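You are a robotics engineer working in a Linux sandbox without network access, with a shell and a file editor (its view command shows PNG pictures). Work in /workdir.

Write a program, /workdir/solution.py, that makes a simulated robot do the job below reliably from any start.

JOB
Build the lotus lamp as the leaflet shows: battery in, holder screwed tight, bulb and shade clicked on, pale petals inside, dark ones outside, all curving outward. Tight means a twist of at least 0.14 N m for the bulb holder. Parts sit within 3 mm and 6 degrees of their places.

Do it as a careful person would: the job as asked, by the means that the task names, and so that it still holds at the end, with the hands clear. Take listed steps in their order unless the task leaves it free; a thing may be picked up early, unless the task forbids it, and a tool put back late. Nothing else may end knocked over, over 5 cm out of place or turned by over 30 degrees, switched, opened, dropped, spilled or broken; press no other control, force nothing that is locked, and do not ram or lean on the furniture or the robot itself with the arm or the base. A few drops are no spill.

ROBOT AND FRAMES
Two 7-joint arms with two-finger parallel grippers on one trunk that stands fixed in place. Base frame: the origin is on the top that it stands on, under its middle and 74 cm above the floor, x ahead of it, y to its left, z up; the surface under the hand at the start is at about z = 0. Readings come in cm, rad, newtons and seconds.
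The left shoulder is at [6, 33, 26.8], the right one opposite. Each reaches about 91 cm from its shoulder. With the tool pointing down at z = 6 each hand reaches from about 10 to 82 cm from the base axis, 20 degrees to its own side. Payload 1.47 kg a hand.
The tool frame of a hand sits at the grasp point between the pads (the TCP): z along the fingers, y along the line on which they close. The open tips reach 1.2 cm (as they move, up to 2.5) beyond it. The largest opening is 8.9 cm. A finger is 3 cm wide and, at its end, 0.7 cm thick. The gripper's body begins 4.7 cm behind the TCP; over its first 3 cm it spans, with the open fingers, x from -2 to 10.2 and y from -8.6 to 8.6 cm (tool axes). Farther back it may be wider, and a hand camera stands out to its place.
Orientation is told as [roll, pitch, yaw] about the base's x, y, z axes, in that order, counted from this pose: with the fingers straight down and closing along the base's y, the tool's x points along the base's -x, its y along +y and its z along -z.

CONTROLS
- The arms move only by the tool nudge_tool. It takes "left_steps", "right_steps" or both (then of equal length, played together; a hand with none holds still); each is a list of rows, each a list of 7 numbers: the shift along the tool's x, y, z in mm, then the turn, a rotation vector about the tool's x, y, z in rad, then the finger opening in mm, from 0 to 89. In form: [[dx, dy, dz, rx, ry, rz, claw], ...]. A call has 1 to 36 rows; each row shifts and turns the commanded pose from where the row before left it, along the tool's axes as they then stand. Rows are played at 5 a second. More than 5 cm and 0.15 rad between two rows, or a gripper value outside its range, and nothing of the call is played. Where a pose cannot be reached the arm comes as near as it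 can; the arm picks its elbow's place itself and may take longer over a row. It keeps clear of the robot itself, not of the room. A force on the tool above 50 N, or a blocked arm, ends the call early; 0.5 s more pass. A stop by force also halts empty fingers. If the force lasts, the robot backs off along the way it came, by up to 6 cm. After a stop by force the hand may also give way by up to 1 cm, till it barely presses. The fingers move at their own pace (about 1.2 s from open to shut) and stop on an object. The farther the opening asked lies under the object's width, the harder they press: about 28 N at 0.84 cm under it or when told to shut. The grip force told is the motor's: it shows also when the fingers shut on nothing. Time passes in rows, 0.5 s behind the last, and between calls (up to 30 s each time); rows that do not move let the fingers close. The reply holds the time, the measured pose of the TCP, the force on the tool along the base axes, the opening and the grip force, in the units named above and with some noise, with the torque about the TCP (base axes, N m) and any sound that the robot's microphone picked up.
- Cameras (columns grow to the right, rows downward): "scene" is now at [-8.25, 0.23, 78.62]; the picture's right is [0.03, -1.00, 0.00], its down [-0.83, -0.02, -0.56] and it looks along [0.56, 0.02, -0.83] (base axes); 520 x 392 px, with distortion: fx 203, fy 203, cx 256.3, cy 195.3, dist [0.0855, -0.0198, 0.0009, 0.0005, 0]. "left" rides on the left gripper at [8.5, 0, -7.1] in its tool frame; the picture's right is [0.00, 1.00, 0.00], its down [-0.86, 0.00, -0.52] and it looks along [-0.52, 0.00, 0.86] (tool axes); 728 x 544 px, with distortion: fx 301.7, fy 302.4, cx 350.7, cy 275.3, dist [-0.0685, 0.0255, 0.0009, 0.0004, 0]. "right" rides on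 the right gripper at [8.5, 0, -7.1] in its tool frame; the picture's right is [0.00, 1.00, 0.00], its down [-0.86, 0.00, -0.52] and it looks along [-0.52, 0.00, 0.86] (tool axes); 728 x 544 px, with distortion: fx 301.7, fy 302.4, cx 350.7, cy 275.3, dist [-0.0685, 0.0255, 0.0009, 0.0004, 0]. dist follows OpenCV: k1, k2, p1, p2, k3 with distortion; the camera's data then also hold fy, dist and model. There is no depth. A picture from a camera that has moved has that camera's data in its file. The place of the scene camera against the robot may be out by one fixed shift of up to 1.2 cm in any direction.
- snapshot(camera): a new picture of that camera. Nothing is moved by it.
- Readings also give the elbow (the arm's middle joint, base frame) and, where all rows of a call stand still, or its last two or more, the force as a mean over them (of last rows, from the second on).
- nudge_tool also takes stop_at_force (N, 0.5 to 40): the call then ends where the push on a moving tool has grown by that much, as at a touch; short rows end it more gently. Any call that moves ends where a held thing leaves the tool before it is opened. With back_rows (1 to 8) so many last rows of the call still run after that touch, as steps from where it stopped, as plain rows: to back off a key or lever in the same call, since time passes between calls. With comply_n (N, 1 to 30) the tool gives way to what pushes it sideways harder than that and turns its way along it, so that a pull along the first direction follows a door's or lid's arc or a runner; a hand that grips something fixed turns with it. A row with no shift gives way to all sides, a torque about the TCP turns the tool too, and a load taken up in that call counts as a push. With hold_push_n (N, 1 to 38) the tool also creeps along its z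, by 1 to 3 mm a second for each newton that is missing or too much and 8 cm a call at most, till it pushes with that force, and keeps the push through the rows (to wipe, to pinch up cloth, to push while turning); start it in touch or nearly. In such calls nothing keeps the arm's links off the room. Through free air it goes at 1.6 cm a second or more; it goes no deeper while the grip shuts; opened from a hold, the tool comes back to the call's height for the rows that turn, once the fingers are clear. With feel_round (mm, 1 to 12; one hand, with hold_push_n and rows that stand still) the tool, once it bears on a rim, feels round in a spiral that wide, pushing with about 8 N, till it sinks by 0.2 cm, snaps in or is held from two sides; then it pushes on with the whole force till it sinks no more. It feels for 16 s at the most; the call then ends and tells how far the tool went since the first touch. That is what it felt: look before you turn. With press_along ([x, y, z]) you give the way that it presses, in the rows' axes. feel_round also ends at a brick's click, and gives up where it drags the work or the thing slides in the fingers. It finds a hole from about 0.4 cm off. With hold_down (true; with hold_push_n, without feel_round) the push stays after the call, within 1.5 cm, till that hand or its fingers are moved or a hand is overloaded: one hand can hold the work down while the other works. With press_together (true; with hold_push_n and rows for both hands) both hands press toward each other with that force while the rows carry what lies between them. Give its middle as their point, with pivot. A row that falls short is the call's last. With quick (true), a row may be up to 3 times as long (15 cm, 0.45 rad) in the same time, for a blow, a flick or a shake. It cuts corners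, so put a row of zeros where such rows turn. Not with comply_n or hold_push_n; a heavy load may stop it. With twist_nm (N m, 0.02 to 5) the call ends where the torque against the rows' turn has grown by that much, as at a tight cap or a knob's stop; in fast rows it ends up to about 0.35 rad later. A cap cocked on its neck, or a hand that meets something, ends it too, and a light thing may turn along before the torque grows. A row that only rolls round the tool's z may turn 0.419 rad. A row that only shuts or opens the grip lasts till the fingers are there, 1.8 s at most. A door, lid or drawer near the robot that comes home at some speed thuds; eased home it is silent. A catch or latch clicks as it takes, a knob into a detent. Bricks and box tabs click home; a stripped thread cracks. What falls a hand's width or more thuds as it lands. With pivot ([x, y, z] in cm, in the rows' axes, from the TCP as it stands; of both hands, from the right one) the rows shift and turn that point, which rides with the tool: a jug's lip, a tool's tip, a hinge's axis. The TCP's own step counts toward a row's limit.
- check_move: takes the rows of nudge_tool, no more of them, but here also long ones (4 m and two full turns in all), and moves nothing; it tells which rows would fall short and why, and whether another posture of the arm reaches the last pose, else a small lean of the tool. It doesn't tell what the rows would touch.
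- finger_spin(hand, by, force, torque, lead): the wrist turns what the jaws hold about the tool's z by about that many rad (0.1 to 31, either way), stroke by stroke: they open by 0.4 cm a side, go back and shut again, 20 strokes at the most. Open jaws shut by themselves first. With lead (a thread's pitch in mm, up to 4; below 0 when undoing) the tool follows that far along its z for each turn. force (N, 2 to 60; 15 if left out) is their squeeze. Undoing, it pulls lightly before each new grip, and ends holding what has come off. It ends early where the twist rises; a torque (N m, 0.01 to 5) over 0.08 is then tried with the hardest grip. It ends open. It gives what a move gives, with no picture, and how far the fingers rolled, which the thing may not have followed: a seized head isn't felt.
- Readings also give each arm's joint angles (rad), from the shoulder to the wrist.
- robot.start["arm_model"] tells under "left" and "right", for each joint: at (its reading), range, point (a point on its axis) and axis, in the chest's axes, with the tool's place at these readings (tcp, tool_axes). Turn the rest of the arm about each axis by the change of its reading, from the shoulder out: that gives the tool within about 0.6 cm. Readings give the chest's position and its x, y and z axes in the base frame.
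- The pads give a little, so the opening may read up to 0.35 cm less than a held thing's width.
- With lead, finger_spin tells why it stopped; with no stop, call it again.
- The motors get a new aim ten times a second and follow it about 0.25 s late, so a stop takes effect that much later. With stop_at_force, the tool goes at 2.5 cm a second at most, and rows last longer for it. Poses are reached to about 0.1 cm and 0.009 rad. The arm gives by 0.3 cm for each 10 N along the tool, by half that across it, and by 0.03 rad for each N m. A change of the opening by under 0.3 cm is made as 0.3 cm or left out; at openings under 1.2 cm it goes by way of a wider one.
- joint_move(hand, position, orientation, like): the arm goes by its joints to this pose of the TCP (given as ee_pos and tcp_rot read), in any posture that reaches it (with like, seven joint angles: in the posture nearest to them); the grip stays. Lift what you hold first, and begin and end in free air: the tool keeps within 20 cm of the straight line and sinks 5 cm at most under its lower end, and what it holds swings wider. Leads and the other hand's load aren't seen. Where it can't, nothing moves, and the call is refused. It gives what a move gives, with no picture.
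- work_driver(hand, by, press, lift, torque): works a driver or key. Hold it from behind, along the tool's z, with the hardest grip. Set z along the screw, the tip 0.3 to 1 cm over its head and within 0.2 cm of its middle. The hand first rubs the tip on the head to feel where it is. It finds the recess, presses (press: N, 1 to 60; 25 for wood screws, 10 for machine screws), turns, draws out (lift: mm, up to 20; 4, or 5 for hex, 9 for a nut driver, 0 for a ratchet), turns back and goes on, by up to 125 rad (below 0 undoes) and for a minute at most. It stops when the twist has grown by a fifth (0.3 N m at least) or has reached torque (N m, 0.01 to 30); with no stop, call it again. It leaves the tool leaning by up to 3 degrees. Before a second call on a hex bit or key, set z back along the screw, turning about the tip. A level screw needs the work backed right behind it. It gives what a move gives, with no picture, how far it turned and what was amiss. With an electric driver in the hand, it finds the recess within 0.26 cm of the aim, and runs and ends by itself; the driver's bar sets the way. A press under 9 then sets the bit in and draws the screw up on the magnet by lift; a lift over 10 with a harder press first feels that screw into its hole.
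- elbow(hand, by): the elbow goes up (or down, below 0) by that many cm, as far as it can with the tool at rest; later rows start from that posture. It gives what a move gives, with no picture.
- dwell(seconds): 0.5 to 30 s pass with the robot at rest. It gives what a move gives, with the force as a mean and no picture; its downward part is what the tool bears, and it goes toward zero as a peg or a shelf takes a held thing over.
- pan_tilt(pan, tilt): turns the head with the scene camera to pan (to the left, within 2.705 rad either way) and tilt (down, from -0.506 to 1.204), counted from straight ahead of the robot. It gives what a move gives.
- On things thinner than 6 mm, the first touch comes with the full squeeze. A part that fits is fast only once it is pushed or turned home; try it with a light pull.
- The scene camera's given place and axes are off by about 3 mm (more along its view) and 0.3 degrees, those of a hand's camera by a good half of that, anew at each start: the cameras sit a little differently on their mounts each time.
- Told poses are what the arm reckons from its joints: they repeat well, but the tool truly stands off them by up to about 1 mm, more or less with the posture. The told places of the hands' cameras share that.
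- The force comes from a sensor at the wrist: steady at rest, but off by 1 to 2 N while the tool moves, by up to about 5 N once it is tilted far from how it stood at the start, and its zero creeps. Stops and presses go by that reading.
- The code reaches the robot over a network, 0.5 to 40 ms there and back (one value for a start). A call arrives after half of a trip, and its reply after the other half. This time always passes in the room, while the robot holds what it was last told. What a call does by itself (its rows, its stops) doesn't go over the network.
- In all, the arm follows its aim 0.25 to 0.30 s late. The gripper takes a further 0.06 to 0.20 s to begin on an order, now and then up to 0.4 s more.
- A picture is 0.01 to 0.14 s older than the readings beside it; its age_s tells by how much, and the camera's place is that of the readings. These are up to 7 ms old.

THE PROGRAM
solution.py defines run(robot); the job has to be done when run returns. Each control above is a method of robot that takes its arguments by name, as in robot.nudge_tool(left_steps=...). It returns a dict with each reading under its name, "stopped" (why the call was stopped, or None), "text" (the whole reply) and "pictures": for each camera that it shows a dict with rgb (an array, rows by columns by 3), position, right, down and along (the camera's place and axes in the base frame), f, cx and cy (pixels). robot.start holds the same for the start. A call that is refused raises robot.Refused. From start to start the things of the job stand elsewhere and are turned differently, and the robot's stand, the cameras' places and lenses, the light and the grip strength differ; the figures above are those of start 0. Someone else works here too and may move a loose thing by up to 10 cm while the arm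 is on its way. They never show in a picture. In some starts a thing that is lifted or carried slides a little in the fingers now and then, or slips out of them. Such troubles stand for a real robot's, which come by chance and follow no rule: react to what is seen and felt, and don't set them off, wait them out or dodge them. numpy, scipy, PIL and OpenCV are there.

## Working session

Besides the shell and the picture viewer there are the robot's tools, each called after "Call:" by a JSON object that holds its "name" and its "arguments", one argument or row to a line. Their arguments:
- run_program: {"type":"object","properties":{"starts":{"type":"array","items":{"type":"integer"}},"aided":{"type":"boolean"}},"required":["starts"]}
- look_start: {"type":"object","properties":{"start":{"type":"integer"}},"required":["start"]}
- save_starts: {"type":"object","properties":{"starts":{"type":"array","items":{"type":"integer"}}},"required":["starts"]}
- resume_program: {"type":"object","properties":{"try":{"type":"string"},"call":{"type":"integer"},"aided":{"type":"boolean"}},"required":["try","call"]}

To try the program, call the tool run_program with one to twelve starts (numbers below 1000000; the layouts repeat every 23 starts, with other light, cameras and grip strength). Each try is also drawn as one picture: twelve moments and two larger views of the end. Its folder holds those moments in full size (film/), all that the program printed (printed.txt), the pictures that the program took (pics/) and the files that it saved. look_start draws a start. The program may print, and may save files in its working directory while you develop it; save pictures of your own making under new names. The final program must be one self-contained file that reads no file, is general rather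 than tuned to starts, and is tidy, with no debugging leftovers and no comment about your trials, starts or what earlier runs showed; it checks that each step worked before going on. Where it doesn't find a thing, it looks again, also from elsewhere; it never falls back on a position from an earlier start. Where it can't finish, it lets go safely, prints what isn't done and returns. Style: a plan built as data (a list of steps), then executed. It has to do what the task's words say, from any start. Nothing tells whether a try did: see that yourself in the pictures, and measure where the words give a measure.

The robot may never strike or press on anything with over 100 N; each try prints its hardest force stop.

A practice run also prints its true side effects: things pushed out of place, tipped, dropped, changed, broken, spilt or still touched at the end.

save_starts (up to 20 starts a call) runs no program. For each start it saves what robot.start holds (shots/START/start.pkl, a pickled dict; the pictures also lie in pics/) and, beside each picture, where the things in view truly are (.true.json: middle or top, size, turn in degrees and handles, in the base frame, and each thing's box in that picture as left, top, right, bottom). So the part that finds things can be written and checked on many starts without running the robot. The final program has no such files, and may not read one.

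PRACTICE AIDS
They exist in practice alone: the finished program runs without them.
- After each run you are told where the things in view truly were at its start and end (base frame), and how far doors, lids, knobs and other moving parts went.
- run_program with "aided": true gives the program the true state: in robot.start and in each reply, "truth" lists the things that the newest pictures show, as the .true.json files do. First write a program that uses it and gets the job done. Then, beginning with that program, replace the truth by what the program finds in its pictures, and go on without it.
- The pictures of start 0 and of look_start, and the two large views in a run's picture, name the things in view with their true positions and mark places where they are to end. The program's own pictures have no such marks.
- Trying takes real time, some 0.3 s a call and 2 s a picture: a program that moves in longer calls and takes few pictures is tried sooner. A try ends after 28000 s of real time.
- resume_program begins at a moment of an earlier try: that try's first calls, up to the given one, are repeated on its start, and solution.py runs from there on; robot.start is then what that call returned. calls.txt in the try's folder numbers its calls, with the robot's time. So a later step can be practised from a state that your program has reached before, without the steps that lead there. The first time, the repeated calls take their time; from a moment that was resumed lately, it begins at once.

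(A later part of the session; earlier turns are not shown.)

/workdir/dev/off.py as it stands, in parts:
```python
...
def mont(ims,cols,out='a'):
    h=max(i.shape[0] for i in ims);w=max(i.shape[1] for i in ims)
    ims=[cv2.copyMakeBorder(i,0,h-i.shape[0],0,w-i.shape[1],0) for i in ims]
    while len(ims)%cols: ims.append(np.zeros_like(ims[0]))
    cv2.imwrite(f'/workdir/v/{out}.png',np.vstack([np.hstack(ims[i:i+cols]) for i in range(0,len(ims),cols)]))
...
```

View /workdir/v/b.png

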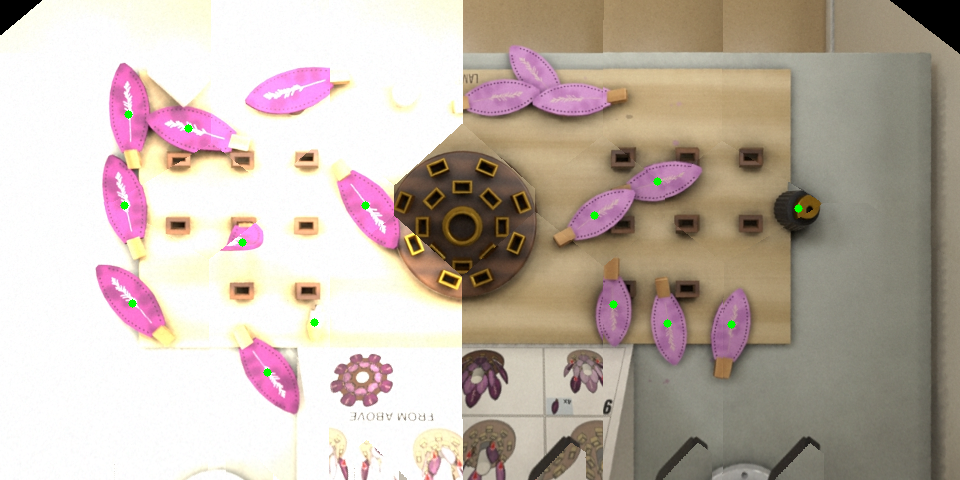

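```bash
cd /workdir; cat src/30_views.py; ls runs/040_start130 runs/040_start130/pics | head -40; cat dev/t_15.py; cat dev/off.py
```

```text
# ---------------------------------------------------------------------------- pictures

WOOD = np.float32([-0.13, 0.43, 5.0])
SHADOW = 1.2


class View:
    """A picture of a hand camera, with the pose that it was taken from."""

    def __init__(self, picture, offset=np.zeros(3), mount=np.eye(4)):
        axes = np.array([picture['right'], picture['down'], picture['along']], float).T
        self.told = frame(spin(unspin(axes)), picture['position'] + offset)
        self.pose = self.told @ mount
        self.rgb, self.tint = picture['rgb'], np.zeros(3, np.float32)
        self.lens = np.array([[picture['f'], 0, picture['cx']], [0, picture['fy'], picture['cy']], [0, 0, 1]])
        self.dist = np.array(picture['dist'], float)
        self.framed = np.zeros(self.rgb.shape[:2], np.uint8)
        self.framed[5:495, 5:-5] = 1          # the gripper's body fills the rows below
        self.free, self.hands, self.slack, self.shadow = self.framed.copy(), [], 0.06, 0.0

    place = property(lambda self: self.pose[:3, 3])

    def project(self, points):
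        local = (points - self.place) @ self.pose[:3, :3]
        depth = np.maximum(local[..., 2], 0.1)
        x, y = np.clip(local[..., 0] / depth, -2, 2), np.clip(local[..., 1] / depth, -2, 2)
        k1, k2, p1, p2, k3 = self.dist
        r = x * x + y * y
        grow = 1 + r * (k1 + r * (k2 + r * k3)) + 2 * (p1 * y + p2 * x)
        return np.stack([self.lens[0, 0] * (x * grow + p2 * r) + self.lens[0, 2],
                         self.lens[1, 1] * (y * grow + p1 * r) + self.lens[1, 2]], -1)

    def rays(self, pixels):
        flat = cv2.undistortPoints(np.array(pixels, float).reshape(-1, 1, 2), self.lens, self.dist)[:, 0]
        return unit(np.c_[flat, np.ones(len(flat))] @ self.pose[:3, :3].T)

    def at_height(self, pixels, z):
        rays = self.rays(pixels)
        return self.place + rays * ((z - self.place[2]) / np.minimum(rays[:, 2], -0.05))[:, None]

    def colours(self, pixels=None):
        """Purpleness, warmth and lightness at the pixels, or everywhere."""
        rgb = self.rgb if pixels is None else sample(self.rgb, pixels)
        mix = np.float32([[1, 1, 1 / 3], [-2, 0, 1 / 3], [1, -1, 1 / 3]])
        return np.log(rgb + np.float32(8)) @ mix - self.tint

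    def balance(self, board):
        """Takes out the picture's exposure and colour cast, judged by these points on the wooden board."""
        pixels = self.project(board)
        self.tint = np.zeros(3, np.float32)
        colours = self.colours(pixels)
        wood = (sample(self.free, pixels) > 0) & (np.abs(colours - WOOD) < (0.2, 0.22, 0.9)).all(1)
        nearest = np.argsort(np.linalg.norm(board[wood] - self.place, axis=1))[:500]
        if len(nearest) > 40:
            self.tint = np.median(colours[wood][nearest], 0) - WOOD

    def sees(self, points):
        """Whether the points are in the picture, with no hand before them."""
        seen = sample(self.framed, self.project(points)) > 0
        for boxes, pose in self.hands:
            eye, spots = carry(inverse(pose), self.place), carry(inverse(pose), points)
            cuts = (boxes + [[-0.12], [0.12]] - eye) / (spots - eye + 1e-9)[:, None, None]
            seen &= (np.maximum(cuts.min(2).max(-1), 0) > np.minimum(cuts.max(2).min(-1), 1)).all(1)
        return seen

    def add_hand(self, pose, width, own):
        boxes = hand_boxes(width)[:10 if own else None]
        self.hands.append((boxes, pose))
        for corners in carry(pose, box_corners(boxes)):
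            if ((corners - self.place) @ self.pose[:3, 2]).min() > 1:
                cv2.fillConvexPoly(self.free, cv2.convexHull(self.project(corners).astype(np.int32)), 0)

    def behind(self, things):
        """The same picture without what these things hide."""
        view, mask = copy.copy(self), np.zeros_like(self.free)
        for thing in things:
            if ((thing.points - self.place) @ self.pose[:3, 2]).min() > 1:
                mask |= paint(self, thing.kind.shape, thing.pose)[0]
        mask = cv2.dilate(mask, np.ones((3, 3))) == 0
        view.free, view.framed = self.free * mask, self.framed * mask
        return view

    def within(self, pose, slack):
        """The same picture, placed in the frame of a hand whose pose is known to within the slack.

        What that hand holds may lie in the shadow of its fingers.
        """
        view = copy.copy(self)
        view.pose, view.slack, view.shadow = inverse(pose) @ self.pose, slack, SHADOW
        view.hands = [(boxes, inverse(pose) @ hand) for boxes, hand in self.hands]
        return view


def sample(image, pixels):
    """The image's values at these places; zero outside of it."""
    if not pixels.size:
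        return np.zeros(pixels.shape[:-1] + image.shape[2:], image.dtype)
    grid = pixels.astype(np.float32).reshape(-1, pixels.shape[-2], 2)
    return cv2.remap(image, grid, None, cv2.INTER_LINEAR).reshape(pixels.shape[:-1] + image.shape[2:])


def paint(view, shape, pose):
    """A picture of the shape's materials (numbered from 1), and how squarely each face is turned to the camera."""
    to_camera = carry(inverse(pose), view.place) - shape.centres
    facing = np.sum(unit(to_camera) * shape.normals, 1)
    front = facing > 0
    corners = np.round(view.project(carry(pose, shape.points)) * 8).astype(np.int32)[shape.faces]
    image = np.zeros(view.free.shape, np.uint8)
    for face in np.flatnonzero(front)[np.argsort(-np.sum(to_camera[front] ** 2, 1))]:
        cv2.fillConvexPoly(image, corners[face], int(shape.materials[face]) + 1, 8, 3)
    return image, facing


def outline(view, shape, pose):
    """The shape's visible edges: points, their pixels, their outward normals in the picture, and the material inside."""
    image, facing = paint(view, shape, pose)
    front, (one, two) = facing > 0, shape.sides.T
    rim = front[one] != front[two]
    seam = front[one] & front[two] & (facing[one] + facing[two] > 0.5) & (shape.materials[one] != shape.materials[two])
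    marks = np.flatnonzero(rim | seam)
    one, two = one[marks], two[marks]
    inner = np.where(front[one] & (~front[two] | (shape.materials[one] < shape.materials[two])), one, two)
    outward = np.where(rim[marks, None], shape.normals[one] + shape.normals[two],
                       shape.centres[one + two - inner] - shape.centres[inner])
    spots = shape.marks[marks]
    pixels, ahead, out = view.project(carry(pose, [spots, spots + 0.1 * shape.runs[marks], spots + 0.05 * outward]))
    normals = unit(ahead - pixels) @ [[0, 1], [-1, 0]]
    normals *= np.sign(np.sum(normals * (out - pixels), 1, keepdims=True))
    material = shape.materials[inner]
    within, without = sample(image, np.round([pixels - 1.2 * normals, pixels + 2 * normals]))
    keep = (within == material + 1) & (without != material + 1) & view.sees(carry(pose, spots))
    return spots[keep], pixels[keep], normals[keep], material[keep]


def find_edges(view, pixels, normals, material, reach):
    """Where along each normal the material ends, in pixels, and how clear that edge is.

    With no material it looks for the end of a yellow gleam.
    """
    steps = np.arange(-reach - 3, reach + 3.1, 0.5)
    line = pixels[:, None] + steps[:, None] * normals[:, None]
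    rgb = ndimage.gaussian_filter1d(sample(view.rgb, line).astype(np.float32), 1.2 if material is None else 2, 1)
    change = (rgb[:, 4:-6] - rgb[:, 6:-4]) / (rgb[:, 5:-5].mean(-1, keepdims=True) + 40)
    if material is None:
        contrast = np.maximum(change @ np.float32([0.5, 0.5, -0.5]), 0)
        clarity = np.sqrt(contrast)
    else:
        grey, colours = change.mean(-1), view.colours(line)
        like, lit = (likeness(colours + np.float32([0, 0, light]), material[:, None]) for light in (0, view.shadow))
        contrast = np.sqrt(0.5 * grey ** 2 + 4 * ((change - grey[..., None]) ** 2).sum(-1))
        clarity = np.sqrt(contrast) * (0.15 + np.maximum(like, lit)[:, :-10]) * (1 - 0.6 * like[:, 10:])
    peak = (contrast[:, 1:-1] >= contrast[:, :-2]) & (contrast[:, 1:-1] >= contrast[:, 2:])
    steps, clarity = steps[6:-6], clarity[:, 1:-1] * peak
    rows, best = np.arange(len(pixels)), np.argmax(clarity * np.exp(-0.5 * (steps / reach) ** 2), 1)
    before, at, after = (contrast[rows, best + k] for k in range(3))
    fine = np.clip(0.25 * (before - after) / np.minimum(before - 2 * at + after, -1e-6), -0.5, 0.5)
    return steps[best] + fine, np.minimum(clarity[rows, best] / 0.3, 1)


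def twist(change):
    return frame(spin(change[3:]), change[:3])


NUDGES = np.array([twist(0.01 * row) for row in np.eye(7, 6, -1)])


def refine(shape, pose, views, reaches=(7, 5, 3, 2, 2), play=(1.5, 0.4), edges=outline):
    """Moves the shape until its outline lies on the edges in the views.

    play is how far its place and its turn may be off. Returns the pose and the share of the outline that was found.
    """
    centre, count = shift(*shape.middle), 6 + 2 * len(views)
    slack = [view.slack * view.lens[0, 0] / np.linalg.norm(carry(pose, shape.middle) - view.place) for view in views]
    stiffness = 1 / np.r_[np.repeat(play, 6 // len(play)), np.repeat(slack, 2)] ** 2
    total, support = np.zeros(count), 0.0
    for reach in reaches:
        slopes, offsets, clarities = [], [], []
        for i, view in enumerate(views):
            spots, pixels, normals, material = edges(view, shape, pose)
            if len(spots):
                moved = pose @ centre @ NUDGES @ inverse(centre)
                moved = view.project(spots @ moved[:, :3, :3].transpose(0, 2, 1) + moved[:, None, :3, 3])
                own = slice(6 + 2 * i, 8 + 2 * i)
                slope = np.zeros((len(spots), count))
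                slope[:, :6], slope[:, own] = 100 * np.sum((moved[1:] - moved[0]) * normals, -1).T, normals
                offset, clarity = find_edges(view, pixels + total[own], normals, material, reach)
                slopes.append(slope)
                offsets.append(offset)
                clarities.append(clarity)
        if sum(map(len, offsets)) < 15:
            return pose, 0.0
        slope, offset, clarity = map(np.concatenate, (slopes, offsets, clarities))
        change = np.zeros(count)
        for scale in np.geomspace(reach, reach / 3.5, 5):
            weight = 0.3 * clarity ** 2 / (1 + ((offset - slope @ change) / scale) ** 2) ** 2
            change = np.linalg.solve((slope.T * weight) @ slope + np.diag(stiffness),
                                     slope.T @ (weight * offset) - stiffness * total)
        pose, total = pose @ centre @ twist(change[:6]) @ inverse(centre), total + change
        support = np.mean(clarity / (1 + (offset - slope @ change) ** 2))
    return pose, float(support)


runs/040_start130:
cal.pk
calls.txt
film
film.png
found.pk
log.txt
pics
printed.txt
solution.py
states.pk
things.pk
views.pk

runs/040_start130/pics:
000_left.json
000_left.png
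000_right.json
000_right.png
000_scene.json
000_scene.png
005_left.json
005_left.png
007_left.json
007_left.png
010_left.json
010_left.png
014_right.json
014_right.png
017_right.json
017_right.png
019_right.json
019_right.png
021_right.json
021_right.png
024_right.json
024_right.png
028_right.json
028_right.png
030_right.json
from off import *
run=sys.argv[1]
base,vs,tr=survey(run,26);b,f=pk(f'/workdir/runs/{run}/found.pk');f=[Thing(KD[n],T,s) for n,T,s in f]
print(base[:3,3],[sum(t.kind is k for t in f) for k in KINDS])
# top-down mosaic
res=8
xs,ys=np.arange(72,12,-1/res),np.arange(60,-60,-1/res)
P=np.stack(list(np.meshgrid(xs,ys,indexing='ij'))+[np.full((len(xs),len(ys)),1.5)],-1)
best=np.full(P.shape[:2],1e9);im=np.zeros(P.shape,np.uint8)
for v in vs[6:23]:
    px=v.project(P);ok=sample(v.free,px)>0;d=np.linalg.norm(P-v.place,axis=-1);m=ok&(d<best)
    im[m]=sample(v.rgb,px)[m];best[m]=d[m]
im=im[...,::-1].copy()
for t in f:
    c=t.middle;cv2.circle(im,(int((60-c[1])*res),int((72-c[0])*res)),4,(0,255,0),-1)
cv2.imwrite(f'/workdir/v/{sys.argv[2]}.png',im)
"""offline helpers: loads src/*.py"""
import glob,pickle,sys,time,json
for _f in sorted(glob.glob('/workdir/src/*.py')): exec(compile(open(_f).read(),_f,'exec'))
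from scipy.optimize import least_squares
np.set_printoptions(precision=2,suppress=True,linewidth=180)
def pk(f): return pickle.load(open(f,'rb'))
def vw(f,mount=np.eye(4),cut=328):
    v=View(pk('/workdir/runs/'+f+'.pkl'),mount); v.free[cut:]=0; v.framed=v.free; v.name=f; return v
def dpose(d): return frame(spin(d[3:6]),d[:3])
def show(v,items,half=(90,70),sc=2,c=None):
    if c is None: c=v.project(carry(items[0][1],items[0][0].middle))
    x0,y0=np.clip(np.array(c)-half,0,np.array([728,544])-2*np.array(half)).astype(int)
    im=cv2.resize(v.rgb[y0:y0+2*half[1],x0:x0+2*half[0],::-1],None,fx=sc,fy=sc,interpolation=cv2.INTER_CUBIC)
    for it in items:
        for u in (outline(v,it[0],it[1])[1]-[x0,y0]+.5)*sc-.5: cv2.circle(im,(int(u[0]*16),int(u[1]*16)),12,it[2] if len(it)>2 else (0,255,0),-1,cv2.LINE_AA,4)
    return im
def mont(ims,cols,out='a'):
    h=max(i.shape[0] for i in ims);w=max(i.shape[1] for i in ims)
    ims=[cv2.copyMakeBorder(i,0,h-i.shape[0],0,w-i.shape[1],0) for i in ims]
    while len(ims)%cols: ims.append(np.zeros_like(ims[0]))
    cv2.imwrite(f'/workdir/v/{out}.png',np.vstack([np.hstack(ims[i:i+cols]) for i in range(0,len(ims),cols)]))
def fit_shape(make,x,sig,groups,iters=(8,6,4,3,2,2,2),psig=(3,3,3,.5,.5,.5)):
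    """groups: [(pose,[views])]; returns x, poses"""
    x=np.array(x,float);x0=x.copy();poses=[g[0] for g in groups];n=len(x)
    for reach in iters:
        sh=make(x);obs=[];(ed,shr)=sh.mark_edges;mid=shift(*sh.middle)
        for gi,(g,T) in enumerate(zip(groups,poses)):
            for v in g[1]:
                m,p,nr,mat=outline(v,sh,T)
                if len(m)==0: continue
                m=cKDTree(sh.marks).query(m)[1]
                d,w=find_edges(v,p,nr,mat,reach);obs.append((gi,v,ed[m],shr[m],p+d[:,None]*nr,nr,w))
        def res(y):
            P=make(y[:n]).points;r=[]
            for gi,v,e,s,t,nr,w in obs:
                T=poses[gi]@mid@dpose(y[n+6*gi:])@inverse(mid);r.append(w*((v.project(carry(T,P[e[:,0]]*(1-s)+P[e[:,1]]*s))-t)*nr).sum(1))
            return np.r_[np.concatenate(r),.3*(y[:n]-x0)/sig,.3*y[n:]/np.tile(psig,len(poses))]
        s=least_squares(res,np.r_[x,np.zeros(6*len(poses))],loss='cauchy',f_scale=reach/4,max_nfev=12);x=s.x[:n]
        poses=[T@mid@dpose(s.x[n+6*i:])@inverse(mid) for i,T in enumerate(poses)]
    print(np.round(x,2).tolist(),'med',np.median(abs(s.fun)))
    return x,poses
def tri(vs,uvs):
    A=np.zeros((3,3));b=np.zeros(3)
    for v,uv in zip(vs,uvs):
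        d=v.rays([uv])[0];M=np.eye(3)-np.outer(d,d);A+=M;b+=M@v.place
    return np.linalg.solve(A,b)
def lv(f,w=None,w2=None):
    d=pk(f if f.startswith('/') else '/workdir/runs/'+f+'.pkl');v=View.__new__(View);v.__dict__.update(d);v.tint=np.zeros(3,np.float32) if 'tint' not in d else d['tint']
    if 'hands' not in d:
        v.framed=np.zeros_like(v.free);v.framed[5:495,5:-5]=1;v.hands=[];v.slack=.06;v.add_hand(v.tool,w or 8.9,True)
        if w2: v.add_hand(v.other,w2,False)
    v.name=f;return v
def stream(f):
    out=[]
    with open(f,'rb') as f:
        while True:
            try: out.append(pickle.load(f))
            except Exception: return out
def metas(run):
    out=stream(f'/workdir/runs/{run}/views.pk')
    fs=sorted(glob.glob(f'/workdir/runs/{run}/pics/*.json'),key=lambda f:int(f.split('/')[-1].split('_')[0]));fs=[f for f in fs if 'true' not in f and '/000_' not in f]
    js=[json.load(open(f))['position'] for f in fs];i=0
    for m in out:
        for j in range(i,len(fs)):
            if m['cam'] in fs[j][-11:] and np.abs(np.subtract(js[j],m['told'][:3,3])).max()<.25: m['file']=fs[j][:-4]+'png';i=j+1;break
    return out
KD={k.name:k for k in KINDS}
class Run:
    def __init__(s,run):
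        s.run=glob.glob(f'/workdir/runs/*{run}')[-1].split('/')[-1];s.m={m['n']:m for m in metas(s.run)};s.things=stream(f'/workdir/runs/{s.run}/things.pk')
    def view(s,n): return mkview(s.run,s.m[n])
    def at(s,n,tag=None): return [t for t in s.things if t['n']==n and tag in(None,t['tag'])]
    def pic(s,n,half=(110,90),sc=2,i=-1,k=-1,plain=False):
        t=s.at(n)[i];v=s.view(t['views'][k]);T=t.get('tool',np.eye(4));sh=KD[t['kind']].shape
        im=show(v,[] if plain else [(sh,T@t['after'])],half,sc,v.project(carry(T@t['after'],sh.middle)));cv2.putText(im,f'{s.run[9:]}#{n}',(4,14),0,.5,(255,255,0),1);return im
def mkview(run,m,off=0):
    v=View.__new__(View);v.shadow=0.;v.__dict__.update(m);v.free=cv2.imdecode(m['png'],0);v.framed=np.zeros_like(v.free);v.framed[5:495,5:-5]=1
    v.rgb=np.ascontiguousarray(cv2.imread(m['file'])[...,::-1]);return v
def survey(run,n=23):
    ms=metas(run)[:n];vs=[mkview(run,m) for m in ms]
    try: base,cal=pk(f'/workdir/runs/{run}/cal.pk')
    except FileNotFoundError: return None,vs,[]
    if run.startswith('021'):
        try: base,cal=pk(f'/workdir/runs/{run}/cal2.pk')
        except FileNotFoundError:
            base[2,3]=0;c={h:calibrate(base,[v for v in vs[:6] if v.cam==h]) for h in('left','right')};base=blend(c['left'][0],c['right'][0],.5)
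            cal={h:(m,(base-b)[:3,3]) for h,(b,m) in c.items()};pickle.dump((base,cal),open(f'/workdir/runs/{run}/cal2.pk','wb'));print(cal['left'][1],base[:3,3])
        for v in vs: v.pose=shift(*cal[v.cam][1])@v.told@cal[v.cam][0]
    for v in vs: v.balance(carry(base,BOARD))
    tr={}
    for m in ms:
        for t in m['truth'] or []: tr[(t['name'],round(t['centre'][0]),round(t['centre'][1]))]=t
    out=[]
    for t in tr.values():
        if not any(t['name']==o['name'] and np.linalg.norm(np.subtract(t['centre'],o['centre']))<.3 for o in out): out.append(t)
    return base,vs,out
RUNS=[f'021_start{s}' for s in(1,4,7,12,13,19)]
```

```bash
cd /workdir/dev; cat > t_40.py <<'E'
from off import *
run='040_start130'
fs=sorted(glob.glob(f'/workdir/runs/{run}/pics/*.png'))
fs=[f for f in fs if 'scene' not in f]
ims=[]
for f in fs[:40]:
    im=cv2.imread(f);print(f[-14:],im.mean((0,1)).round(),(im.min(2)>250).mean().round(2))
for f in fs[:3]+fs[4:5]+fs[20:28]:
    im=cv2.resize(cv2.imread(f),None,fx=.5,fy=.5,interpolation=cv2.INTER_AREA);cv2.putText(im,f[-13:],(4,14),0,.5,(255,0,0),1);ims.append(im)
mont(ims,4)
E
python3 t_40.py; cat ../src/40_kinds.py
```

```text
s/000_left.png [205. 215. 228.] 0.46
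/000_right.png [106. 124. 138.] 0.0
s/005_left.png [195. 211. 224.] 0.39
s/007_left.png [201. 215. 227.] 0.46
s/010_left.png [202. 215. 226.] 0.44
/014_right.png [104. 122. 139.] 0.0
/017_right.png [ 99. 117. 133.] 0.0
/019_right.png [106. 124. 142.] 0.0
/021_right.png [114. 131. 146.] 0.0
/024_right.png [113. 127. 140.] 0.0
/028_right.png [104. 120. 130.] 0.0
/030_right.png [116. 132. 144.] 0.0
/032_right.png [107. 124. 139.] 0.0
/036_right.png [108. 126. 144.] 0.0
/038_right.png [113. 134. 152.] 0.0
/041_right.png [120. 140. 156.] 0.0
/043_right.png [117. 137. 150.] 0.0
s/046_left.png [205. 216. 227.] 0.48
s/049_left.png [216. 222. 233.] 0.59
s/052_left.png [214. 217. 230.] 0.54
s/054_left.png [213. 219. 233.] 0.46
s/057_left.png [215. 218. 233.] 0.55
s/059_left.png [213. 221. 234.] 0.44
s/061_left.png [221. 225. 237.] 0.53
s/063_left.png [212. 223. 235.] 0.38
s/066_left.png [188. 204. 221.] 0.34
s/069_left.png [167. 188. 210.] 0.23
s/084_left.png [201. 217. 229.] 0.33
/088_right.png [120. 138. 153.] 0.0
/091_right.png [115. 129. 143.] 0.0
/094_right.png [103. 119. 130.] 0.0
/097_right.png [108. 123. 135.] 0.0
/099_right.png [108. 125. 141.] 0.0
/102_right.png [118. 139. 158.] 0.0
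/105_right.png [111. 132. 150.] 0.0
/107_right.png [107. 126. 140.] 0.0
/109_right.png [122. 143. 156.] 0.0
s/113_left.png [204. 217. 227.] 0.48
s/115_left.png [218. 223. 233.] 0.6
s/117_left.png [217. 219. 232.] 0.57
# ---------------------------------------------------------------------------- parts and grasps

@dataclass(eq=False)
class Kind:
    """A kind of part and the ways to hold it."""
    name: str
    shape: Shape
    squeeze: float            # how far under the part's width the fingers are sent
    tips: np.ndarray          # where the fingertips are in the end grasp, the one that the part is fitted with
    width: float              # the part's width there
    sides: list               # other grasps: middle of the pads, closing axis (None: any), width, merit

    is_petal = property(lambda self: isinstance(self.shape, Petal))
    count = property(lambda self: 8 if self.is_petal else 1)

    def end_grasps(self, lean=0.0):
        """Tool poses in the part's frame. The tool may lean, in the plane of its pads."""
        centre = self.tips @ shift(z=-1.5 - (0 if self.is_petal else 1.2 * abs(lean)))
        return [centre @ turn(EZ, roll) @ turn(EY, lean) @ shift(z=1.5 - tip_reach(self.width))
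                for roll in np.arange(0, 6.2, np.pi if self.is_petal else np.pi / 6)]


def round_kind(name, shape, squeeze, tips, width, sides):
    sides = [(z * EZ, None, across, merit) for z, across, merit in sides] + [(shape.middle, EZ, 2 * shape.middle[2], -0.8)]
    return Kind(name, shape, squeeze, aim(-EZ, EX, tips * EZ), width, sides)


def petal_kind(name, shape):
    pinch, tip = (shape.section(share)[:3, 3] for share in (0.66, 1))
    sides = [(z * EZ, EX, 1.6, merit) for z, merit in ((0.4, 0.25), (-0.1, 0.1), (-0.6, -0.3))] + [(0.4 * EZ, EY, 0.8, 0.0)]
    sides += [(shape.section(share)[:3, 3], EX, 2 * shape.half_width, merit)
              for share, merit in ((0.22, -0.3), (0.33, 0.0), (0.43, 0.0), (0.6, -0.2))]
    sides += [(shape.section(share)[:3, 3], shape.section(share)[:3, 1], 0.55, 0.1) for share in (0.2, 0.4)]
    return Kind(name, shape, 0.42, aim(pinch - tip, EX, pinch), 0.55, sides)


BATTERY_KIND = round_kind('battery', BATTERY, 0.7, 1.9, 3.0, [(0.0, 3.0, 0), (1.7, 3.0, -0.6)])
HOLDER_KIND = round_kind('holder', HOLDER, 0.8, 1.6, 4.8, [(-0.2, 4.8, 0), (1.5, 4.8, -0.6)])
BULB_KIND = round_kind('bulb', BULB, 0.5, 1.9, 2.0, [(0.05, 1.6, 0), (2.6, 2.0, -0.6), (3.8, 2.0, -0.6)])
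SHADE_KIND = round_kind('shade', SHADE, 0.6, 4.0, 4.5, [(z, 4.5, -0.6 * (z > 2)) for z in (0.4, 1.2, 1.9, 3.2, 4.3, 5.4)])
PALE_KIND, DARK_KIND = petal_kind('pale petal', PALE), petal_kind('dark petal', DARK)
KINDS = [BATTERY_KIND, HOLDER_KIND, BULB_KIND, SHADE_KIND, PALE_KIND, DARK_KIND]


@dataclass(eq=False)
class Thing:
    """A part, where it was last seen, and how well the pictures bore that out."""
    kind: Kind
    pose: np.ndarray
    support: float = 1.0

    points = property(lambda self: carry(self.pose, self.kind.shape.skin))
    middle = property(lambda self: carry(self.pose, self.kind.shape.middle))


@dataclass(eq=False)
class Grasp:
    """A tool pose on a part, and the part's pose in the tool frame there."""
    pose: np.ndarray
    hold: np.ndarray
    width: float
    by_end: bool
    opening: float = 0.0
    merit: float = 0.0


@functools.lru_cache(None)
def hand_points(width):
    return np.concatenate([lattice(*[(a, b, int((b - a) / (0.6 if high[2] > -2 else 1.5)) + 2) for a, b in zip(low, high)])
                           for low, high in hand_boxes(width)])


def second_grasps(kind, grasp):
    """The end grasps that stay clear of a hand which has this grasp on the part, across its length."""
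    points = hand_points(round(grasp.width, 1))
    points = points[np.linalg.norm(points - (grasp.hold @ kind.tips)[:3, 3], axis=1) < 12]
    boxes = np.r_[hand_boxes(kind.width), hand_boxes(kind.width + 1.6)]
    ends = kind.end_grasps() if abs(grasp.hold[1, 2]) < 0.8 else []
    return (end for end in ends if box_gaps(boxes, carry(inverse(grasp.hold @ end), points)).min() > 0.1)


@functools.lru_cache(500)
def leads_on(kind, grasp):
    """Whether a part in this grasp can be fitted, at once or by the other hand."""
    return grasp.by_end or next(second_grasps(kind, grasp), None) is not None


def headroom(tips, width, opening, floor):
    """How far the fingertips, in this frame, are above the floor on their way from the opening to the width."""
    corners = carry(tips, [(x, side * y / 2, 0) for x in (-1.4, 0, 1.4) for side in (-1, 1) for y in (width, opening + 1.4)])
    return (corners[:, 2] - floor(corners)).min()


TILTS = (0, 0.3, -0.3, 0.6, -0.6)


def closings(pose, axis):
    """Lines on which the fingers may close about a part, each with its cost."""
    if axis is None:
        across = unit(np.cross(pose[:3, 2], EZ))
        return [(spin(angle * pose[:3, 2]) @ across, 0.0) for angle in (0, 0.4, -0.4)]
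    exact = pose[:3, :3] @ axis
    level = unit(exact * (1, 1, 0))
    lines = [(exact, 0.0)] + [(unit(exact + share * (level - exact)), 0.7 * share * abs(exact[2]))
                              for share in (0.25, 0.5, 1) if 0.08 / share < abs(exact[2]) < 0.6 / share]
    return lines + [(spin(yaw * EZ) @ lines[-1][0], lines[-1][1] + 0.35) for yaw in (0.25, -0.25)]


def grasp_poses(thing, floor):
    """Ways to take the thing as it lies, whatever is around it: the fingertips' frame, the width, and the merit."""
    kind, pose = thing.kind, thing.pose
    upright = pose[2, 2] > (0.8 if kind.is_petal else 0.87)
    if upright:
        for lean in (0, 0.35, -0.35) if kind.is_petal else (0, 0.3, -0.3, 0.55, -0.55):
            ends = kind.end_grasps(lean)
            for end in ends[:len(ends) // 2]:
                yield pose @ end @ shift(z=tip_reach(kind.width)), kind.width, 1.0 - 1.5 * abs(lean), True
        if not kind.is_petal:
            return
    if pose[2, 2] < -0.87 and not kind.is_petal:
        for roll, lean in itertools.product(np.arange(0, 3, np.pi / 6), (0, 0.3, -0.3)):
            yield pose @ turn(EZ, roll) @ turn(EY, lean) @ shift(z=1.3), kind.width, 1.0 - 1.5 * abs(lean), False
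        return
    edges = carry(pose, kind.shape.marks)
    for spot, axis, usual, merit in kind.sides:
        for (closing, cost), tilt in itertools.product(closings(pose, axis), (0.85, -0.85) if upright else TILTS):
            along = spin(tilt * closing) @ unit(closing[2] * closing - EZ)
            if along[2] > -0.62:
                continue
            axes = aim(along, np.cross(closing, along), carry(pose, spot))
            local = carry(inverse(axes), edges)
            beyond = np.maximum(np.abs(local[:, 0]), local[:, 2]) - 1.5
            local, widest = local[beyond < 0], np.ptp(local[beyond < 0.35, 1])
            low, high = local[:, 1].min(), local[:, 1].max()
            if not -0.6 < high - low - usual < 0.4 or widest > high - low + 0.25:
                continue
            contact = max(local[np.abs(local[:, 1] - y) < 0.1, 2].mean() for y in (low, high))
            tips = axes @ shift(0, (low + high) / 2, contact)
            deepest = min(1.2, (headroom(tips, high - low, high - low + 1.1, floor) - 0.1) / -along[2])
            for bite in [bite for bite, need in ((deepest, 0.15), (0.4, 0.65)) if deepest > need]:
                yield (tips @ shift(z=bite), high - low,
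                       merit - cost + min(bite, 0.8, 3 * bite - 0.7) - 1.2 * (1 + along[2]) - 0.15 * abs(tilt), False)


def rank_grasps(thing, obstacles, floor):
    """The grasps that have room, best first."""
    own, grasps = thing.points, []
    near = obstacles[np.linalg.norm(obstacles - thing.middle, axis=1) < 22]
    for tips, width, merit, by_end in grasp_poses(thing, floor):
        pose = tips @ shift(z=-tip_reach(width))
        shut, back = hand_boxes(width), inverse(pose)
        if not by_end and box_gaps(shut, carry(back, own)).min() < -0.12:
            continue
        local = carry(back, near)
        local = local[(local[:, 2] < 3.3) & (np.abs(local[:, 1]) < width / 2 + 2.8 + 4 * (local[:, 2] < -1.2))
                      & (np.abs(local[:, 0]) < np.where(local[:, 2] < -3.9, 11.2, 2.3))]
        for flip in (np.eye(4), turn(EZ, np.pi)):
            gaps = []
            for margin in (0.7, 0.4):
                wide = hand_boxes(width + 2 * margin)
                swept = np.stack([np.minimum(shut[:, 0], wide[:, 0]), np.maximum(shut[:, 1], wide[:, 1])], 1)
                swept[:, 0, 2] = -40
                gaps.append((min(margin, box_gaps(swept, carry(flip, local)).min(initial=9)), margin))
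                if gaps[-1][0] > 0.4:
                    break
            gap, margin = max(gaps)
            if gap > 0:
                hold = flip @ back @ thing.pose
                in_sight = 0.1 * np.clip(carry(hold, thing.kind.shape.middle)[0], -1, 1)
                grasps.append(Grasp(pose @ flip, hold, width, by_end, width + 2 * margin, merit + 1.6 * gap + in_sight))
    return sorted(grasps, key=lambda grasp: -grasp.merit)
```

View /workdir/v/a.png

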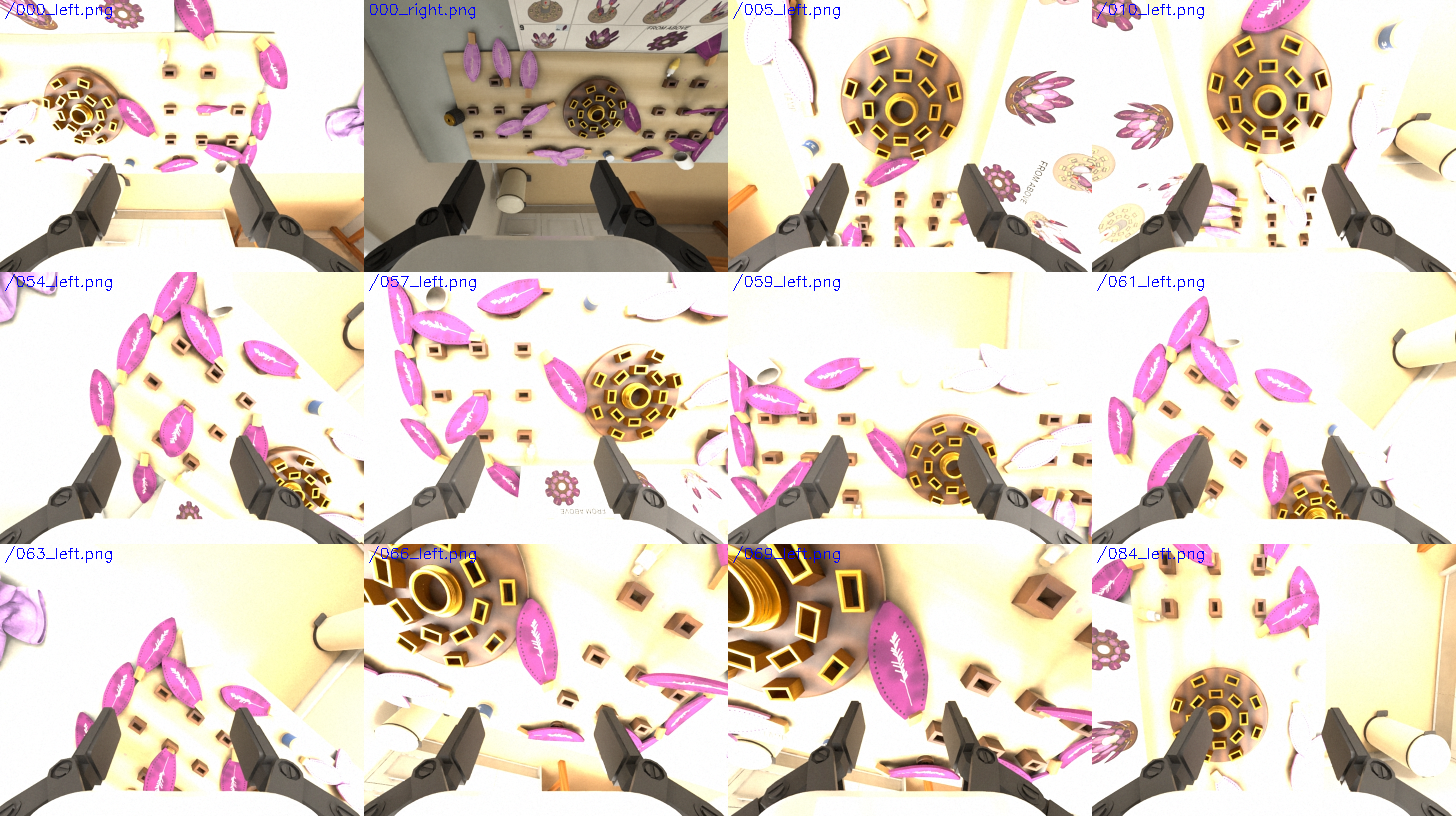

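```bash
cd /workdir/dev; cat > t_41.py <<'E'
import glob,cv2,numpy as np,re
seen={}
for d in sorted(glob.glob('/workdir/runs/*start*'))+sorted(glob.glob('/workdir/shots/*')):
    s=int(re.findall(r'\d+',d)[-1])
    if s in seen: continue
    row=[]
    for c in('left','right','scene'):
        f=glob.glob(f'{d}/pics/000_{c}.png')+glob.glob(f'{d}/pics/*{c}.png')
        if not f: break
        im=cv2.imread(f[0]).astype(float)
        g=np.median(im[515:540,300:420].reshape(-1,3),0)
        row.append(f'{c[0]} {im.mean():4.0f} sat {(im.max(2)>253).mean():.2f} body {g.round()}' if c!='scene' else f's {im.mean():4.0f} {(im.max(2)>253).mean():.2f}')
    if row: seen[s]=row
for s in sorted(seen): print(s,' | '.join(seen[s]))
E
python3 t_41.py; cat ../src/20_shapes.py
```

```text
0 l  150 sat 0.01 body [154. 173. 182.] | r  120 sat 0.00 body [117. 136. 143.] | s  149 0.02
1 l  130 sat 0.01 body [136. 154. 170.] | r  133 sat 0.01 body [127. 140. 143.] | s  133 0.01
2 l  127 sat 0.00 body [144. 156. 161.] | r  127 sat 0.00 body [115. 130. 139.] | s  141 0.02
3 l  157 sat 0.08 body [166. 186. 200.] | r  126 sat 0.00 body [116. 134. 140.] | s  142 0.01
4 l  121 sat 0.00 body [134. 147. 154.] | r  139 sat 0.01 body [135. 154. 172.] | s  157 0.04
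5 l  143 sat 0.00 body [156. 166. 171.] | r  122 sat 0.00 body [112. 128. 135.] | s  142 0.03
6 l  137 sat 0.01 body [145. 162. 177.] | r  124 sat 0.00 body [113. 131. 142.] | s  131 0.00
7 l  147 sat 0.02 body [159. 177. 195.] | r  111 sat 0.00 body [107. 118. 123.] | s  160 0.04
8 l  115 sat 0.00 body [129. 143. 147.] | r  104 sat 0.00 body [ 96. 112. 124.] | s  123 0.00
9 l  135 sat 0.00 body [149. 163. 167.] | r  134 sat 0.00 body [132. 144. 151.] | s  150 0.03
10 l  155 sat 0.07 body [166. 184. 194.] | r  129 sat 0.00 body [122. 135. 137.] | s  154 0.03
11 l  127 sat 0.00 body [139. 155. 160.] | r  127 sat 0.00 body [128. 141. 147.] | s  130 0.00
12 l  138 sat 0.00 body [146. 165. 175.] | r  116 sat 0.00 body [ 99. 117. 129.] | s  144 0.02
13 l  132 sat 0.00 body [137. 155. 165.] | r  126 sat 0.00 body [127. 139. 150.] | s  142 0.03
14 l  146 sat 0.01 body [153. 169. 178.] | r  131 sat 0.00 body [116. 130. 134.] | s  144 0.01
15 l  144 sat 0.01 body [146. 164. 171.] | r  125 sat 0.00 body [122. 146. 168.] | s  157 0.04
16 l  115 sat 0.00 body [120. 134. 144.] | r  108 sat 0.00 body [ 97. 112. 123.] | s  128 0.00
17 l  126 sat 0.00 body [130. 144. 153.] | r  118 sat 0.00 body [124. 140. 143.] | s  130 0.00
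18 l  129 sat 0.00 body [142. 156. 164.] | r  140 sat 0.00 body [137. 152. 159.] | s  138 0.01
19 l  131 sat 0.00 body [133. 149. 163.] | r  125 sat 0.00 body [121. 137. 149.] | s  142 0.03
20 l  130 sat 0.00 body [130. 150. 165.] | r  128 sat 0.00 body [116. 132. 142.] | s  134 0.01
21 l  137 sat 0.00 body [146. 160. 170.] | r  117 sat 0.00 body [113. 127. 138.] | s  141 0.02
22 l  128 sat 0.00 body [135. 150. 153.] | r  114 sat 0.00 body [106. 122. 130.] | s  140 0.00
93 l  120 sat 0.00 body [131. 144. 149.] | r  110 sat 0.00 body [105. 117. 124.] | s  142 0.01
96 l  160 sat 0.13 body [160. 181. 196.] | r  123 sat 0.00 body [114. 129. 136.] | s  130 0.00
99 l  174 sat 0.15 body [199. 221. 229.] | r  124 sat 0.00 body [126. 139. 145.] | s  147 0.02
101 l  125 sat 0.00 body [136. 147. 148.] | r  125 sat 0.00 body [110. 126. 140.] | s  140 0.01
102 l  119 sat 0.00 body [127. 137. 142.] | r  119 sat 0.00 body [119. 132. 137.] | s  145 0.02
103 l  148 sat 0.03 body [151. 171. 180.] | r  104 sat 0.00 body [118. 127. 131.] | s  145 0.02
105 l  106 sat 0.00 body [113. 127. 142.] | r  126 sat 0.00 body [120. 132. 142.] | s  137 0.01
106 l  124 sat 0.00 body [127. 138. 144.] | r  124 sat 0.00 body [124. 142. 147.] | s  158 0.04
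107 l  117 sat 0.00 body [126. 139. 147.] | r  106 sat 0.00 body [ 97. 113. 125.] | s  124 0.00
108 l  114 sat 0.00 body [114. 129. 136.] | r  112 sat 0.00 body [101. 116. 124.] | s  130 0.00
109 l  115 sat 0.00 body [107. 121. 127.] | r  127 sat 0.00 body [128. 144. 150.] | s  138 0.00
110 l  128 sat 0.00 body [128. 145. 156.] | r  129 sat 0.00 body [128. 145. 154.] | s  137 0.00
112 l  129 sat 0.00 body [140. 153. 155.] | r  108 sat 0.00 body [107. 122. 129.] | s  137 0.00
113 l  129 sat 0.00 body [131. 142. 148.] | r  131 sat 0.00 body [120. 139. 151.] | s  146 0.01
114 l  133 sat 0.00 body [136. 153. 163.] | r  127 sat 0.00 body [122. 139. 149.] | s  138 0.00
116 l  132 sat 0.00 body [154. 168. 173.] | r  126 sat 0.00 body [112. 130. 148.] | s  144 0.00
117 l  116 sat 0.00 body [130. 142. 144.] | r  100 sat 0.00 body [ 94. 104. 108.] | s  127 0.00
119 l  145 sat 0.04 body [147. 166. 182.] | r  125 sat 0.00 body [118. 133. 142.] | s  157 0.04
121 l  144 sat 0.00 body [153. 164. 163.] | r  128 sat 0.00 body [120. 137. 145.] | s  162 0.04
124 l  119 sat 0.00 body [118. 136. 144.] | r  129 sat 0.00 body [120. 137. 149.] | s  135 0.01
125 l  123 sat 0.00 body [132. 147. 152.] | r  134 sat 0.00 body [120. 135. 144.] | s  138 0.01
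126 l  130 sat 0.00 body [139. 153. 165.] | r  123 sat 0.00 body [121. 139. 148.] | s  128 0.00
129 l  131 sat 0.00 body [154. 165. 169.] | r  141 sat 0.00 body [133. 153. 164.] | s  150 0.04
130 l  216 sat 0.62 body [255. 255. 255.] | r  123 sat 0.00 body [121. 135. 141.] | s  141 0.02
135 l  134 sat 0.00 body [140. 159. 170.] | r  129 sat 0.00 body [130. 146. 147.] | s  139 0.00
# ---------------------------------------------------------------------------- shapes

# Each material's range of purpleness, warmth and lightness (logarithms, see View.colours).
MATERIALS = {
    'pale': ((0.3, 0.98), (-0.15, 0.4), (4.2, 9)),
    'dark': ((0.9, 9), (0.0, 0.7), (3.0, 9)),
    'tab': ((-0.4, 0.05), (0.54, 1.15), (3.8, 9)),
    'brass': ((-9, -0.28), (0.25, 9), (3.0, 9)),
    'flame': ((-9, -0.28), (0.35, 1.25), (4.45, 9)),
    'blue': ((-0.15, 0.35), (-9, 0.08), (3.0, 4.9)),
    'white': ((-0.22, 0.14), (-0.15, 0.31), (4.95, 9)),
    'steel': ((-0.22, 0.14), (-0.15, 0.33), (4.25, 9)),
    'black': ((-0.3, 0.16), (-0.15, 0.6), (0, 4.3)),
}
NAMES = list(MATERIALS)
RANGES = np.array(list(MATERIALS.values()), np.float32)


def likeness(colours, material):
    """How well the colours fit a material (a name, or one number for each colour), from 0 to 1."""
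    limits = RANGES[NAMES.index(material) if isinstance(material, str) else material]
    inside = np.minimum(colours - limits[..., 0], limits[..., 1] - colours)
    return np.clip(0.5 + inside / np.float32([0.25, 0.16, 0.4]), 0, 1).prod(-1)


class Shape:
    """A solid made of rings of points along its z axis, with a material for each band between two rings."""

    def __init__(self, rings, materials):
        rings = np.asarray(rings, float)
        count, around = rings.shape[:2]
        index = np.arange(count * around).reshape(count, around)
        beside = np.roll(index, -1, 1)
        self.points = rings.reshape(-1, 3)
        self.faces = np.stack([index[:-1], beside[:-1], beside[1:], index[1:]], -1).reshape(-1, 4)
        self.materials = np.repeat([NAMES.index(name) for name in materials], around)
        a, b, c, d = self.points[self.faces].transpose(1, 0, 2)
        self.centres, self.normals = (a + b + c + d) / 4, unit(np.cross(c - a, d - b))
        self.middle = (self.points.min(0) + self.points.max(0)) / 2

        edges = np.r_[np.stack([index[1:-1], beside[1:-1], index[:-2], index[1:-1]], -1).reshape(-1, 4),
                      np.stack([beside[:-1], beside[1:], index[:-1], beside[:-1]], -1).reshape(-1, 4)]
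        lengths = np.linalg.norm(self.points[edges[:, 0]] - self.points[edges[:, 1]], axis=1)
        counts = np.ceil(lengths / 0.35 - 0.05).astype(int)
        share = np.concatenate([(np.arange(n) + 0.5) / n for n in counts if n])[:, None]
        edges = np.repeat(edges, counts, 0)
        first, last = self.points[edges[:, 0]], self.points[edges[:, 1]]
        self.marks, self.runs, self.sides = first + share * (last - first), unit(last - first), edges[:, 2:]

        spans = np.linalg.norm(b - a, axis=1) + np.linalg.norm(c - d, axis=1)
        skin = [self.marks] + [np.linspace(a[i] + s * (d[i] - a[i]), b[i] + s * (c[i] - b[i]), int(spans[i]) + 2)
                               for i in np.flatnonzero(spans > 1.6) for s in (0.25, 0.75)]
        skin = np.concatenate(skin)
        self.skin = skin[np.unique(np.round(skin / 0.4), axis=0, return_index=True)[1]]


def turned(profile, around=20):
    """A round solid from (height, radius, material of the band up to there)."""
    circle = np.array([heading(angle) for angle in np.arange(around) * 2 * np.pi / around])
    return Shape([z * EZ + r * circle for z, r, _ in profile], [material for *_, material in profile[1:]])


def box_ring(centre, half_width, half_depth, normal=EY):
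    return [centre + x * half_width * EX + y * half_depth * normal for x, y in ((1, 1), (-1, 1), (-1, -1), (1, -1))]


class Petal(Shape):
    """A petal: z runs from the end of its tab toward the tip, x across, and the blade bends toward y."""

    TAB = 2.42
    STATIONS = (0, 0.1, 0.2, 0.3, 0.4, 0.5, 0.6, 0.7, 0.8, 0.88, 0.95, 1)
    WIDTHS = (0.51, 0.72, 0.87, 0.975, 1, 0.99, 0.935, 0.83, 0.67, 0.49, 0.29, 0.09)

    def __init__(self, material, rise, bend, half_width):
        self.material, self.rise, self.bend, self.half_width = material, rise, bend, half_width
        rings = [box_ring(0 * EZ, 0, 0), box_ring(0 * EZ, 0.8, 0.4), box_ring(self.TAB * EZ, 0.8, 0.4)]
        for share, width in zip(self.STATIONS, self.WIDTHS):
            section = self.section(share)
            rings.append(box_ring(section[:3, 3], width * half_width, 0.175, section[:3, 1]))
        super().__init__(rings + [box_ring(section[:3, 3], 0, 0)], ['tab'] * 3 + [material] * len(self.STATIONS))

    def section(self, share):
        """The frame on the blade's midline, at this share of the way from its root to its tip."""
        return aim((0, 1.49 * self.bend * np.cos(1.49 * share), self.rise), EX,
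                   (0, 0.08 + self.bend * np.sin(1.49 * share), self.TAB + share * self.rise))


PALE, DARK = Petal('pale', 9.0, 2.46, 2.22), Petal('dark', 10.2, 4.2, 2.7)
BATTERY = turned([(0, 0, None), (0, 1.52, 'steel'), (0.6, 1.52, 'steel'), (2.8, 1.52, 'blue'), (3.4, 1.52, 'steel'),
                  (3.4, 0, 'steel')])
HOLDER = turned([(0, 0, None), (0, 2.4, 'black'), (3.1, 2.4, 'black'), (3.1, 1.78, 'black'), (3.9, 1.78, 'brass'),
                 (3.9, 0.52, 'brass'), (3.9, 0, 'black')])
BULB = turned([(0, 0, None), (0, 0.4, 'steel'), (0.8, 0.4, 'steel'), (0.8, 0.81, 'white'), (1.95, 0.81, 'white'),
               (2.4, 0.98, 'flame'), (2.9, 0.99, 'flame'), (3.7, 0.65, 'flame'), (4.57, 0.18, 'flame'),
               (4.57, 0, 'flame')], 14)
SHADE = turned([(0, 0, None), (0, 1.92, 'steel'), (0, 2.26, 'white'), (5.82, 2.26, 'white'), (6.6, 1.35, 'white'),
                (6.6, 0, 'white')], 24)


def hand_boxes(width):
    """Boxes (low corner, high corner) round the fingers, the gripper's body and the camera, in the tool frame."""
    tip, half = tip_reach(width), width / 2
    finger = np.array([[(-1.5, 0, -4), (1.5, 0.7, 0)], [(-0.9, 0.7, -4), (0.9, 1.25, -0.8)],
                       [(-1.5, 0.2, -6.3), (1.5, 1.9, -4)], [(-1.2, 1.9, -7.5), (1.2, 3.3, -4.7)],
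                       [(-1.2, 3.3, -9), (1.2, 5, -5.6)]]) + (0, half, tip)
    body = [[(-2.6, -5.6, -7.7), (2.6, 5.6, -4.7)], [(-4, -5.6, -16), (4, 5.6, -7.2)], [(5.5, -2.4, -11), (10.4, 2.4, -5.6)]]
    return np.r_[finger, np.sort(finger * (1, -1, 1), 1), body]


def box_gaps(boxes, points):
    """Each point's distance from the nearest box; below zero inside."""
    over = np.maximum(boxes[:, 0] - points[..., None, :], points[..., None, :] - boxes[:, 1])
    return (np.linalg.norm(np.maximum(over, 0), axis=-1) + np.minimum(over.max(-1), 0)).min(-1)


def sweep(boxes, points, margin):
    """How far the boxes go along x until they come within the margin of each point in their way, and until they are past it."""
    over = np.maximum(boxes[:, 0] - points[:, None], points[:, None] - boxes[:, 1])
    point, box = np.nonzero(over[..., 1:].max(-1) < margin)
    return points[point, 0] - boxes[box, 1, 0] - margin, points[point, 0] - boxes[box, 0, 0] + margin


def box_corners(boxes):
    return np.stack([boxes[:, pick, (0, 1, 2)] for pick in itertools.product((0, 1), repeat=3)], 1)

numpy/_core/fromnumeric.py:3860: RuntimeWarning: Mean of empty slice.
  return _methods._mean(a, axis=axis, dtype=dtype,
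numpy/_core/_methods.py:136: RuntimeWarning: invalid value encountered in divide
  ret = um.true_divide(
```

Call:
{"name": "save_starts", "arguments": {
  "starts": [1000,1001,1002,1003,1004,1005,1006,1007,1008,1009,1010,1011,1012,1013,1014,1015,1016,1017,1018,1019]
}}

```text
shots/1000: start.pkl, pics/000_scene.true.json, pics/000_right.true.json, pics/000_left.true.json
shots/1001: start.pkl, pics/000_scene.true.json, pics/000_right.true.json, pics/000_left.true.json
shots/1002: start.pkl, pics/000_scene.true.json, pics/000_right.true.json, pics/000_left.true.json
shots/1003: start.pkl, pics/000_scene.true.json, pics/000_right.true.json, pics/000_left.true.json
shots/1004: start.pkl, pics/000_scene.true.json, pics/000_right.true.json, pics/000_left.true.json
shots/1005: start.pkl, pics/000_scene.true.json, pics/000_right.true.json, pics/000_left.true.json
shots/1006: start.pkl, pics/000_scene.true.json, pics/000_right.true.json, pics/000_left.true.json
shots/1007: start.pkl, pics/000_scene.true.json, pics/000_right.true.json, pics/000_left.true.json
shots/1008: start.pkl, pics/000_scene.true.json, pics/000_right.true.json, pics/000_left.true.json
shots/1009: start.pkl, pics/000_scene.true.json, pics/000_right.true.json, pics/000_left.true.json
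shots/1010: start.pkl, pics/000_scene.true.json, pics/000_right.true.json, pics/000_left.true.json
shots/1011: start.pkl, pics/000_scene.true.json, pics/000_right.true.json, pics/000_left.true.json
shots/1012: start.pkl, pics/000_scene.true.json, pics/000_right.true.json, pics/000_left.true.json
shots/1013: start.pkl, pics/000_scene.true.json, pics/000_right.true.json, pics/000_left.true.json
shots/1014: start.pkl, pics/000_scene.true.json, pics/000_right.true.json, pics/000_left.true.json
shots/1015: start.pkl, pics/000_scene.true.json, pics/000_right.true.json, pics/000_left.true.json
shots/1016: start.pkl, pics/000_scene.true.json, pics/000_right.true.json, pics/000_left.true.json
shots/1017: start.pkl, pics/000_scene.true.json, pics/000_right.true.json, pics/000_left.true.json
shots/1018: start.pkl, pics/000_scene.true.json, pics/000_right.true.json, pics/000_left.true.json
shots/1019: start.pkl, pics/000_scene.true.json, pics/000_right.true.json, pics/000_left.true.json
```

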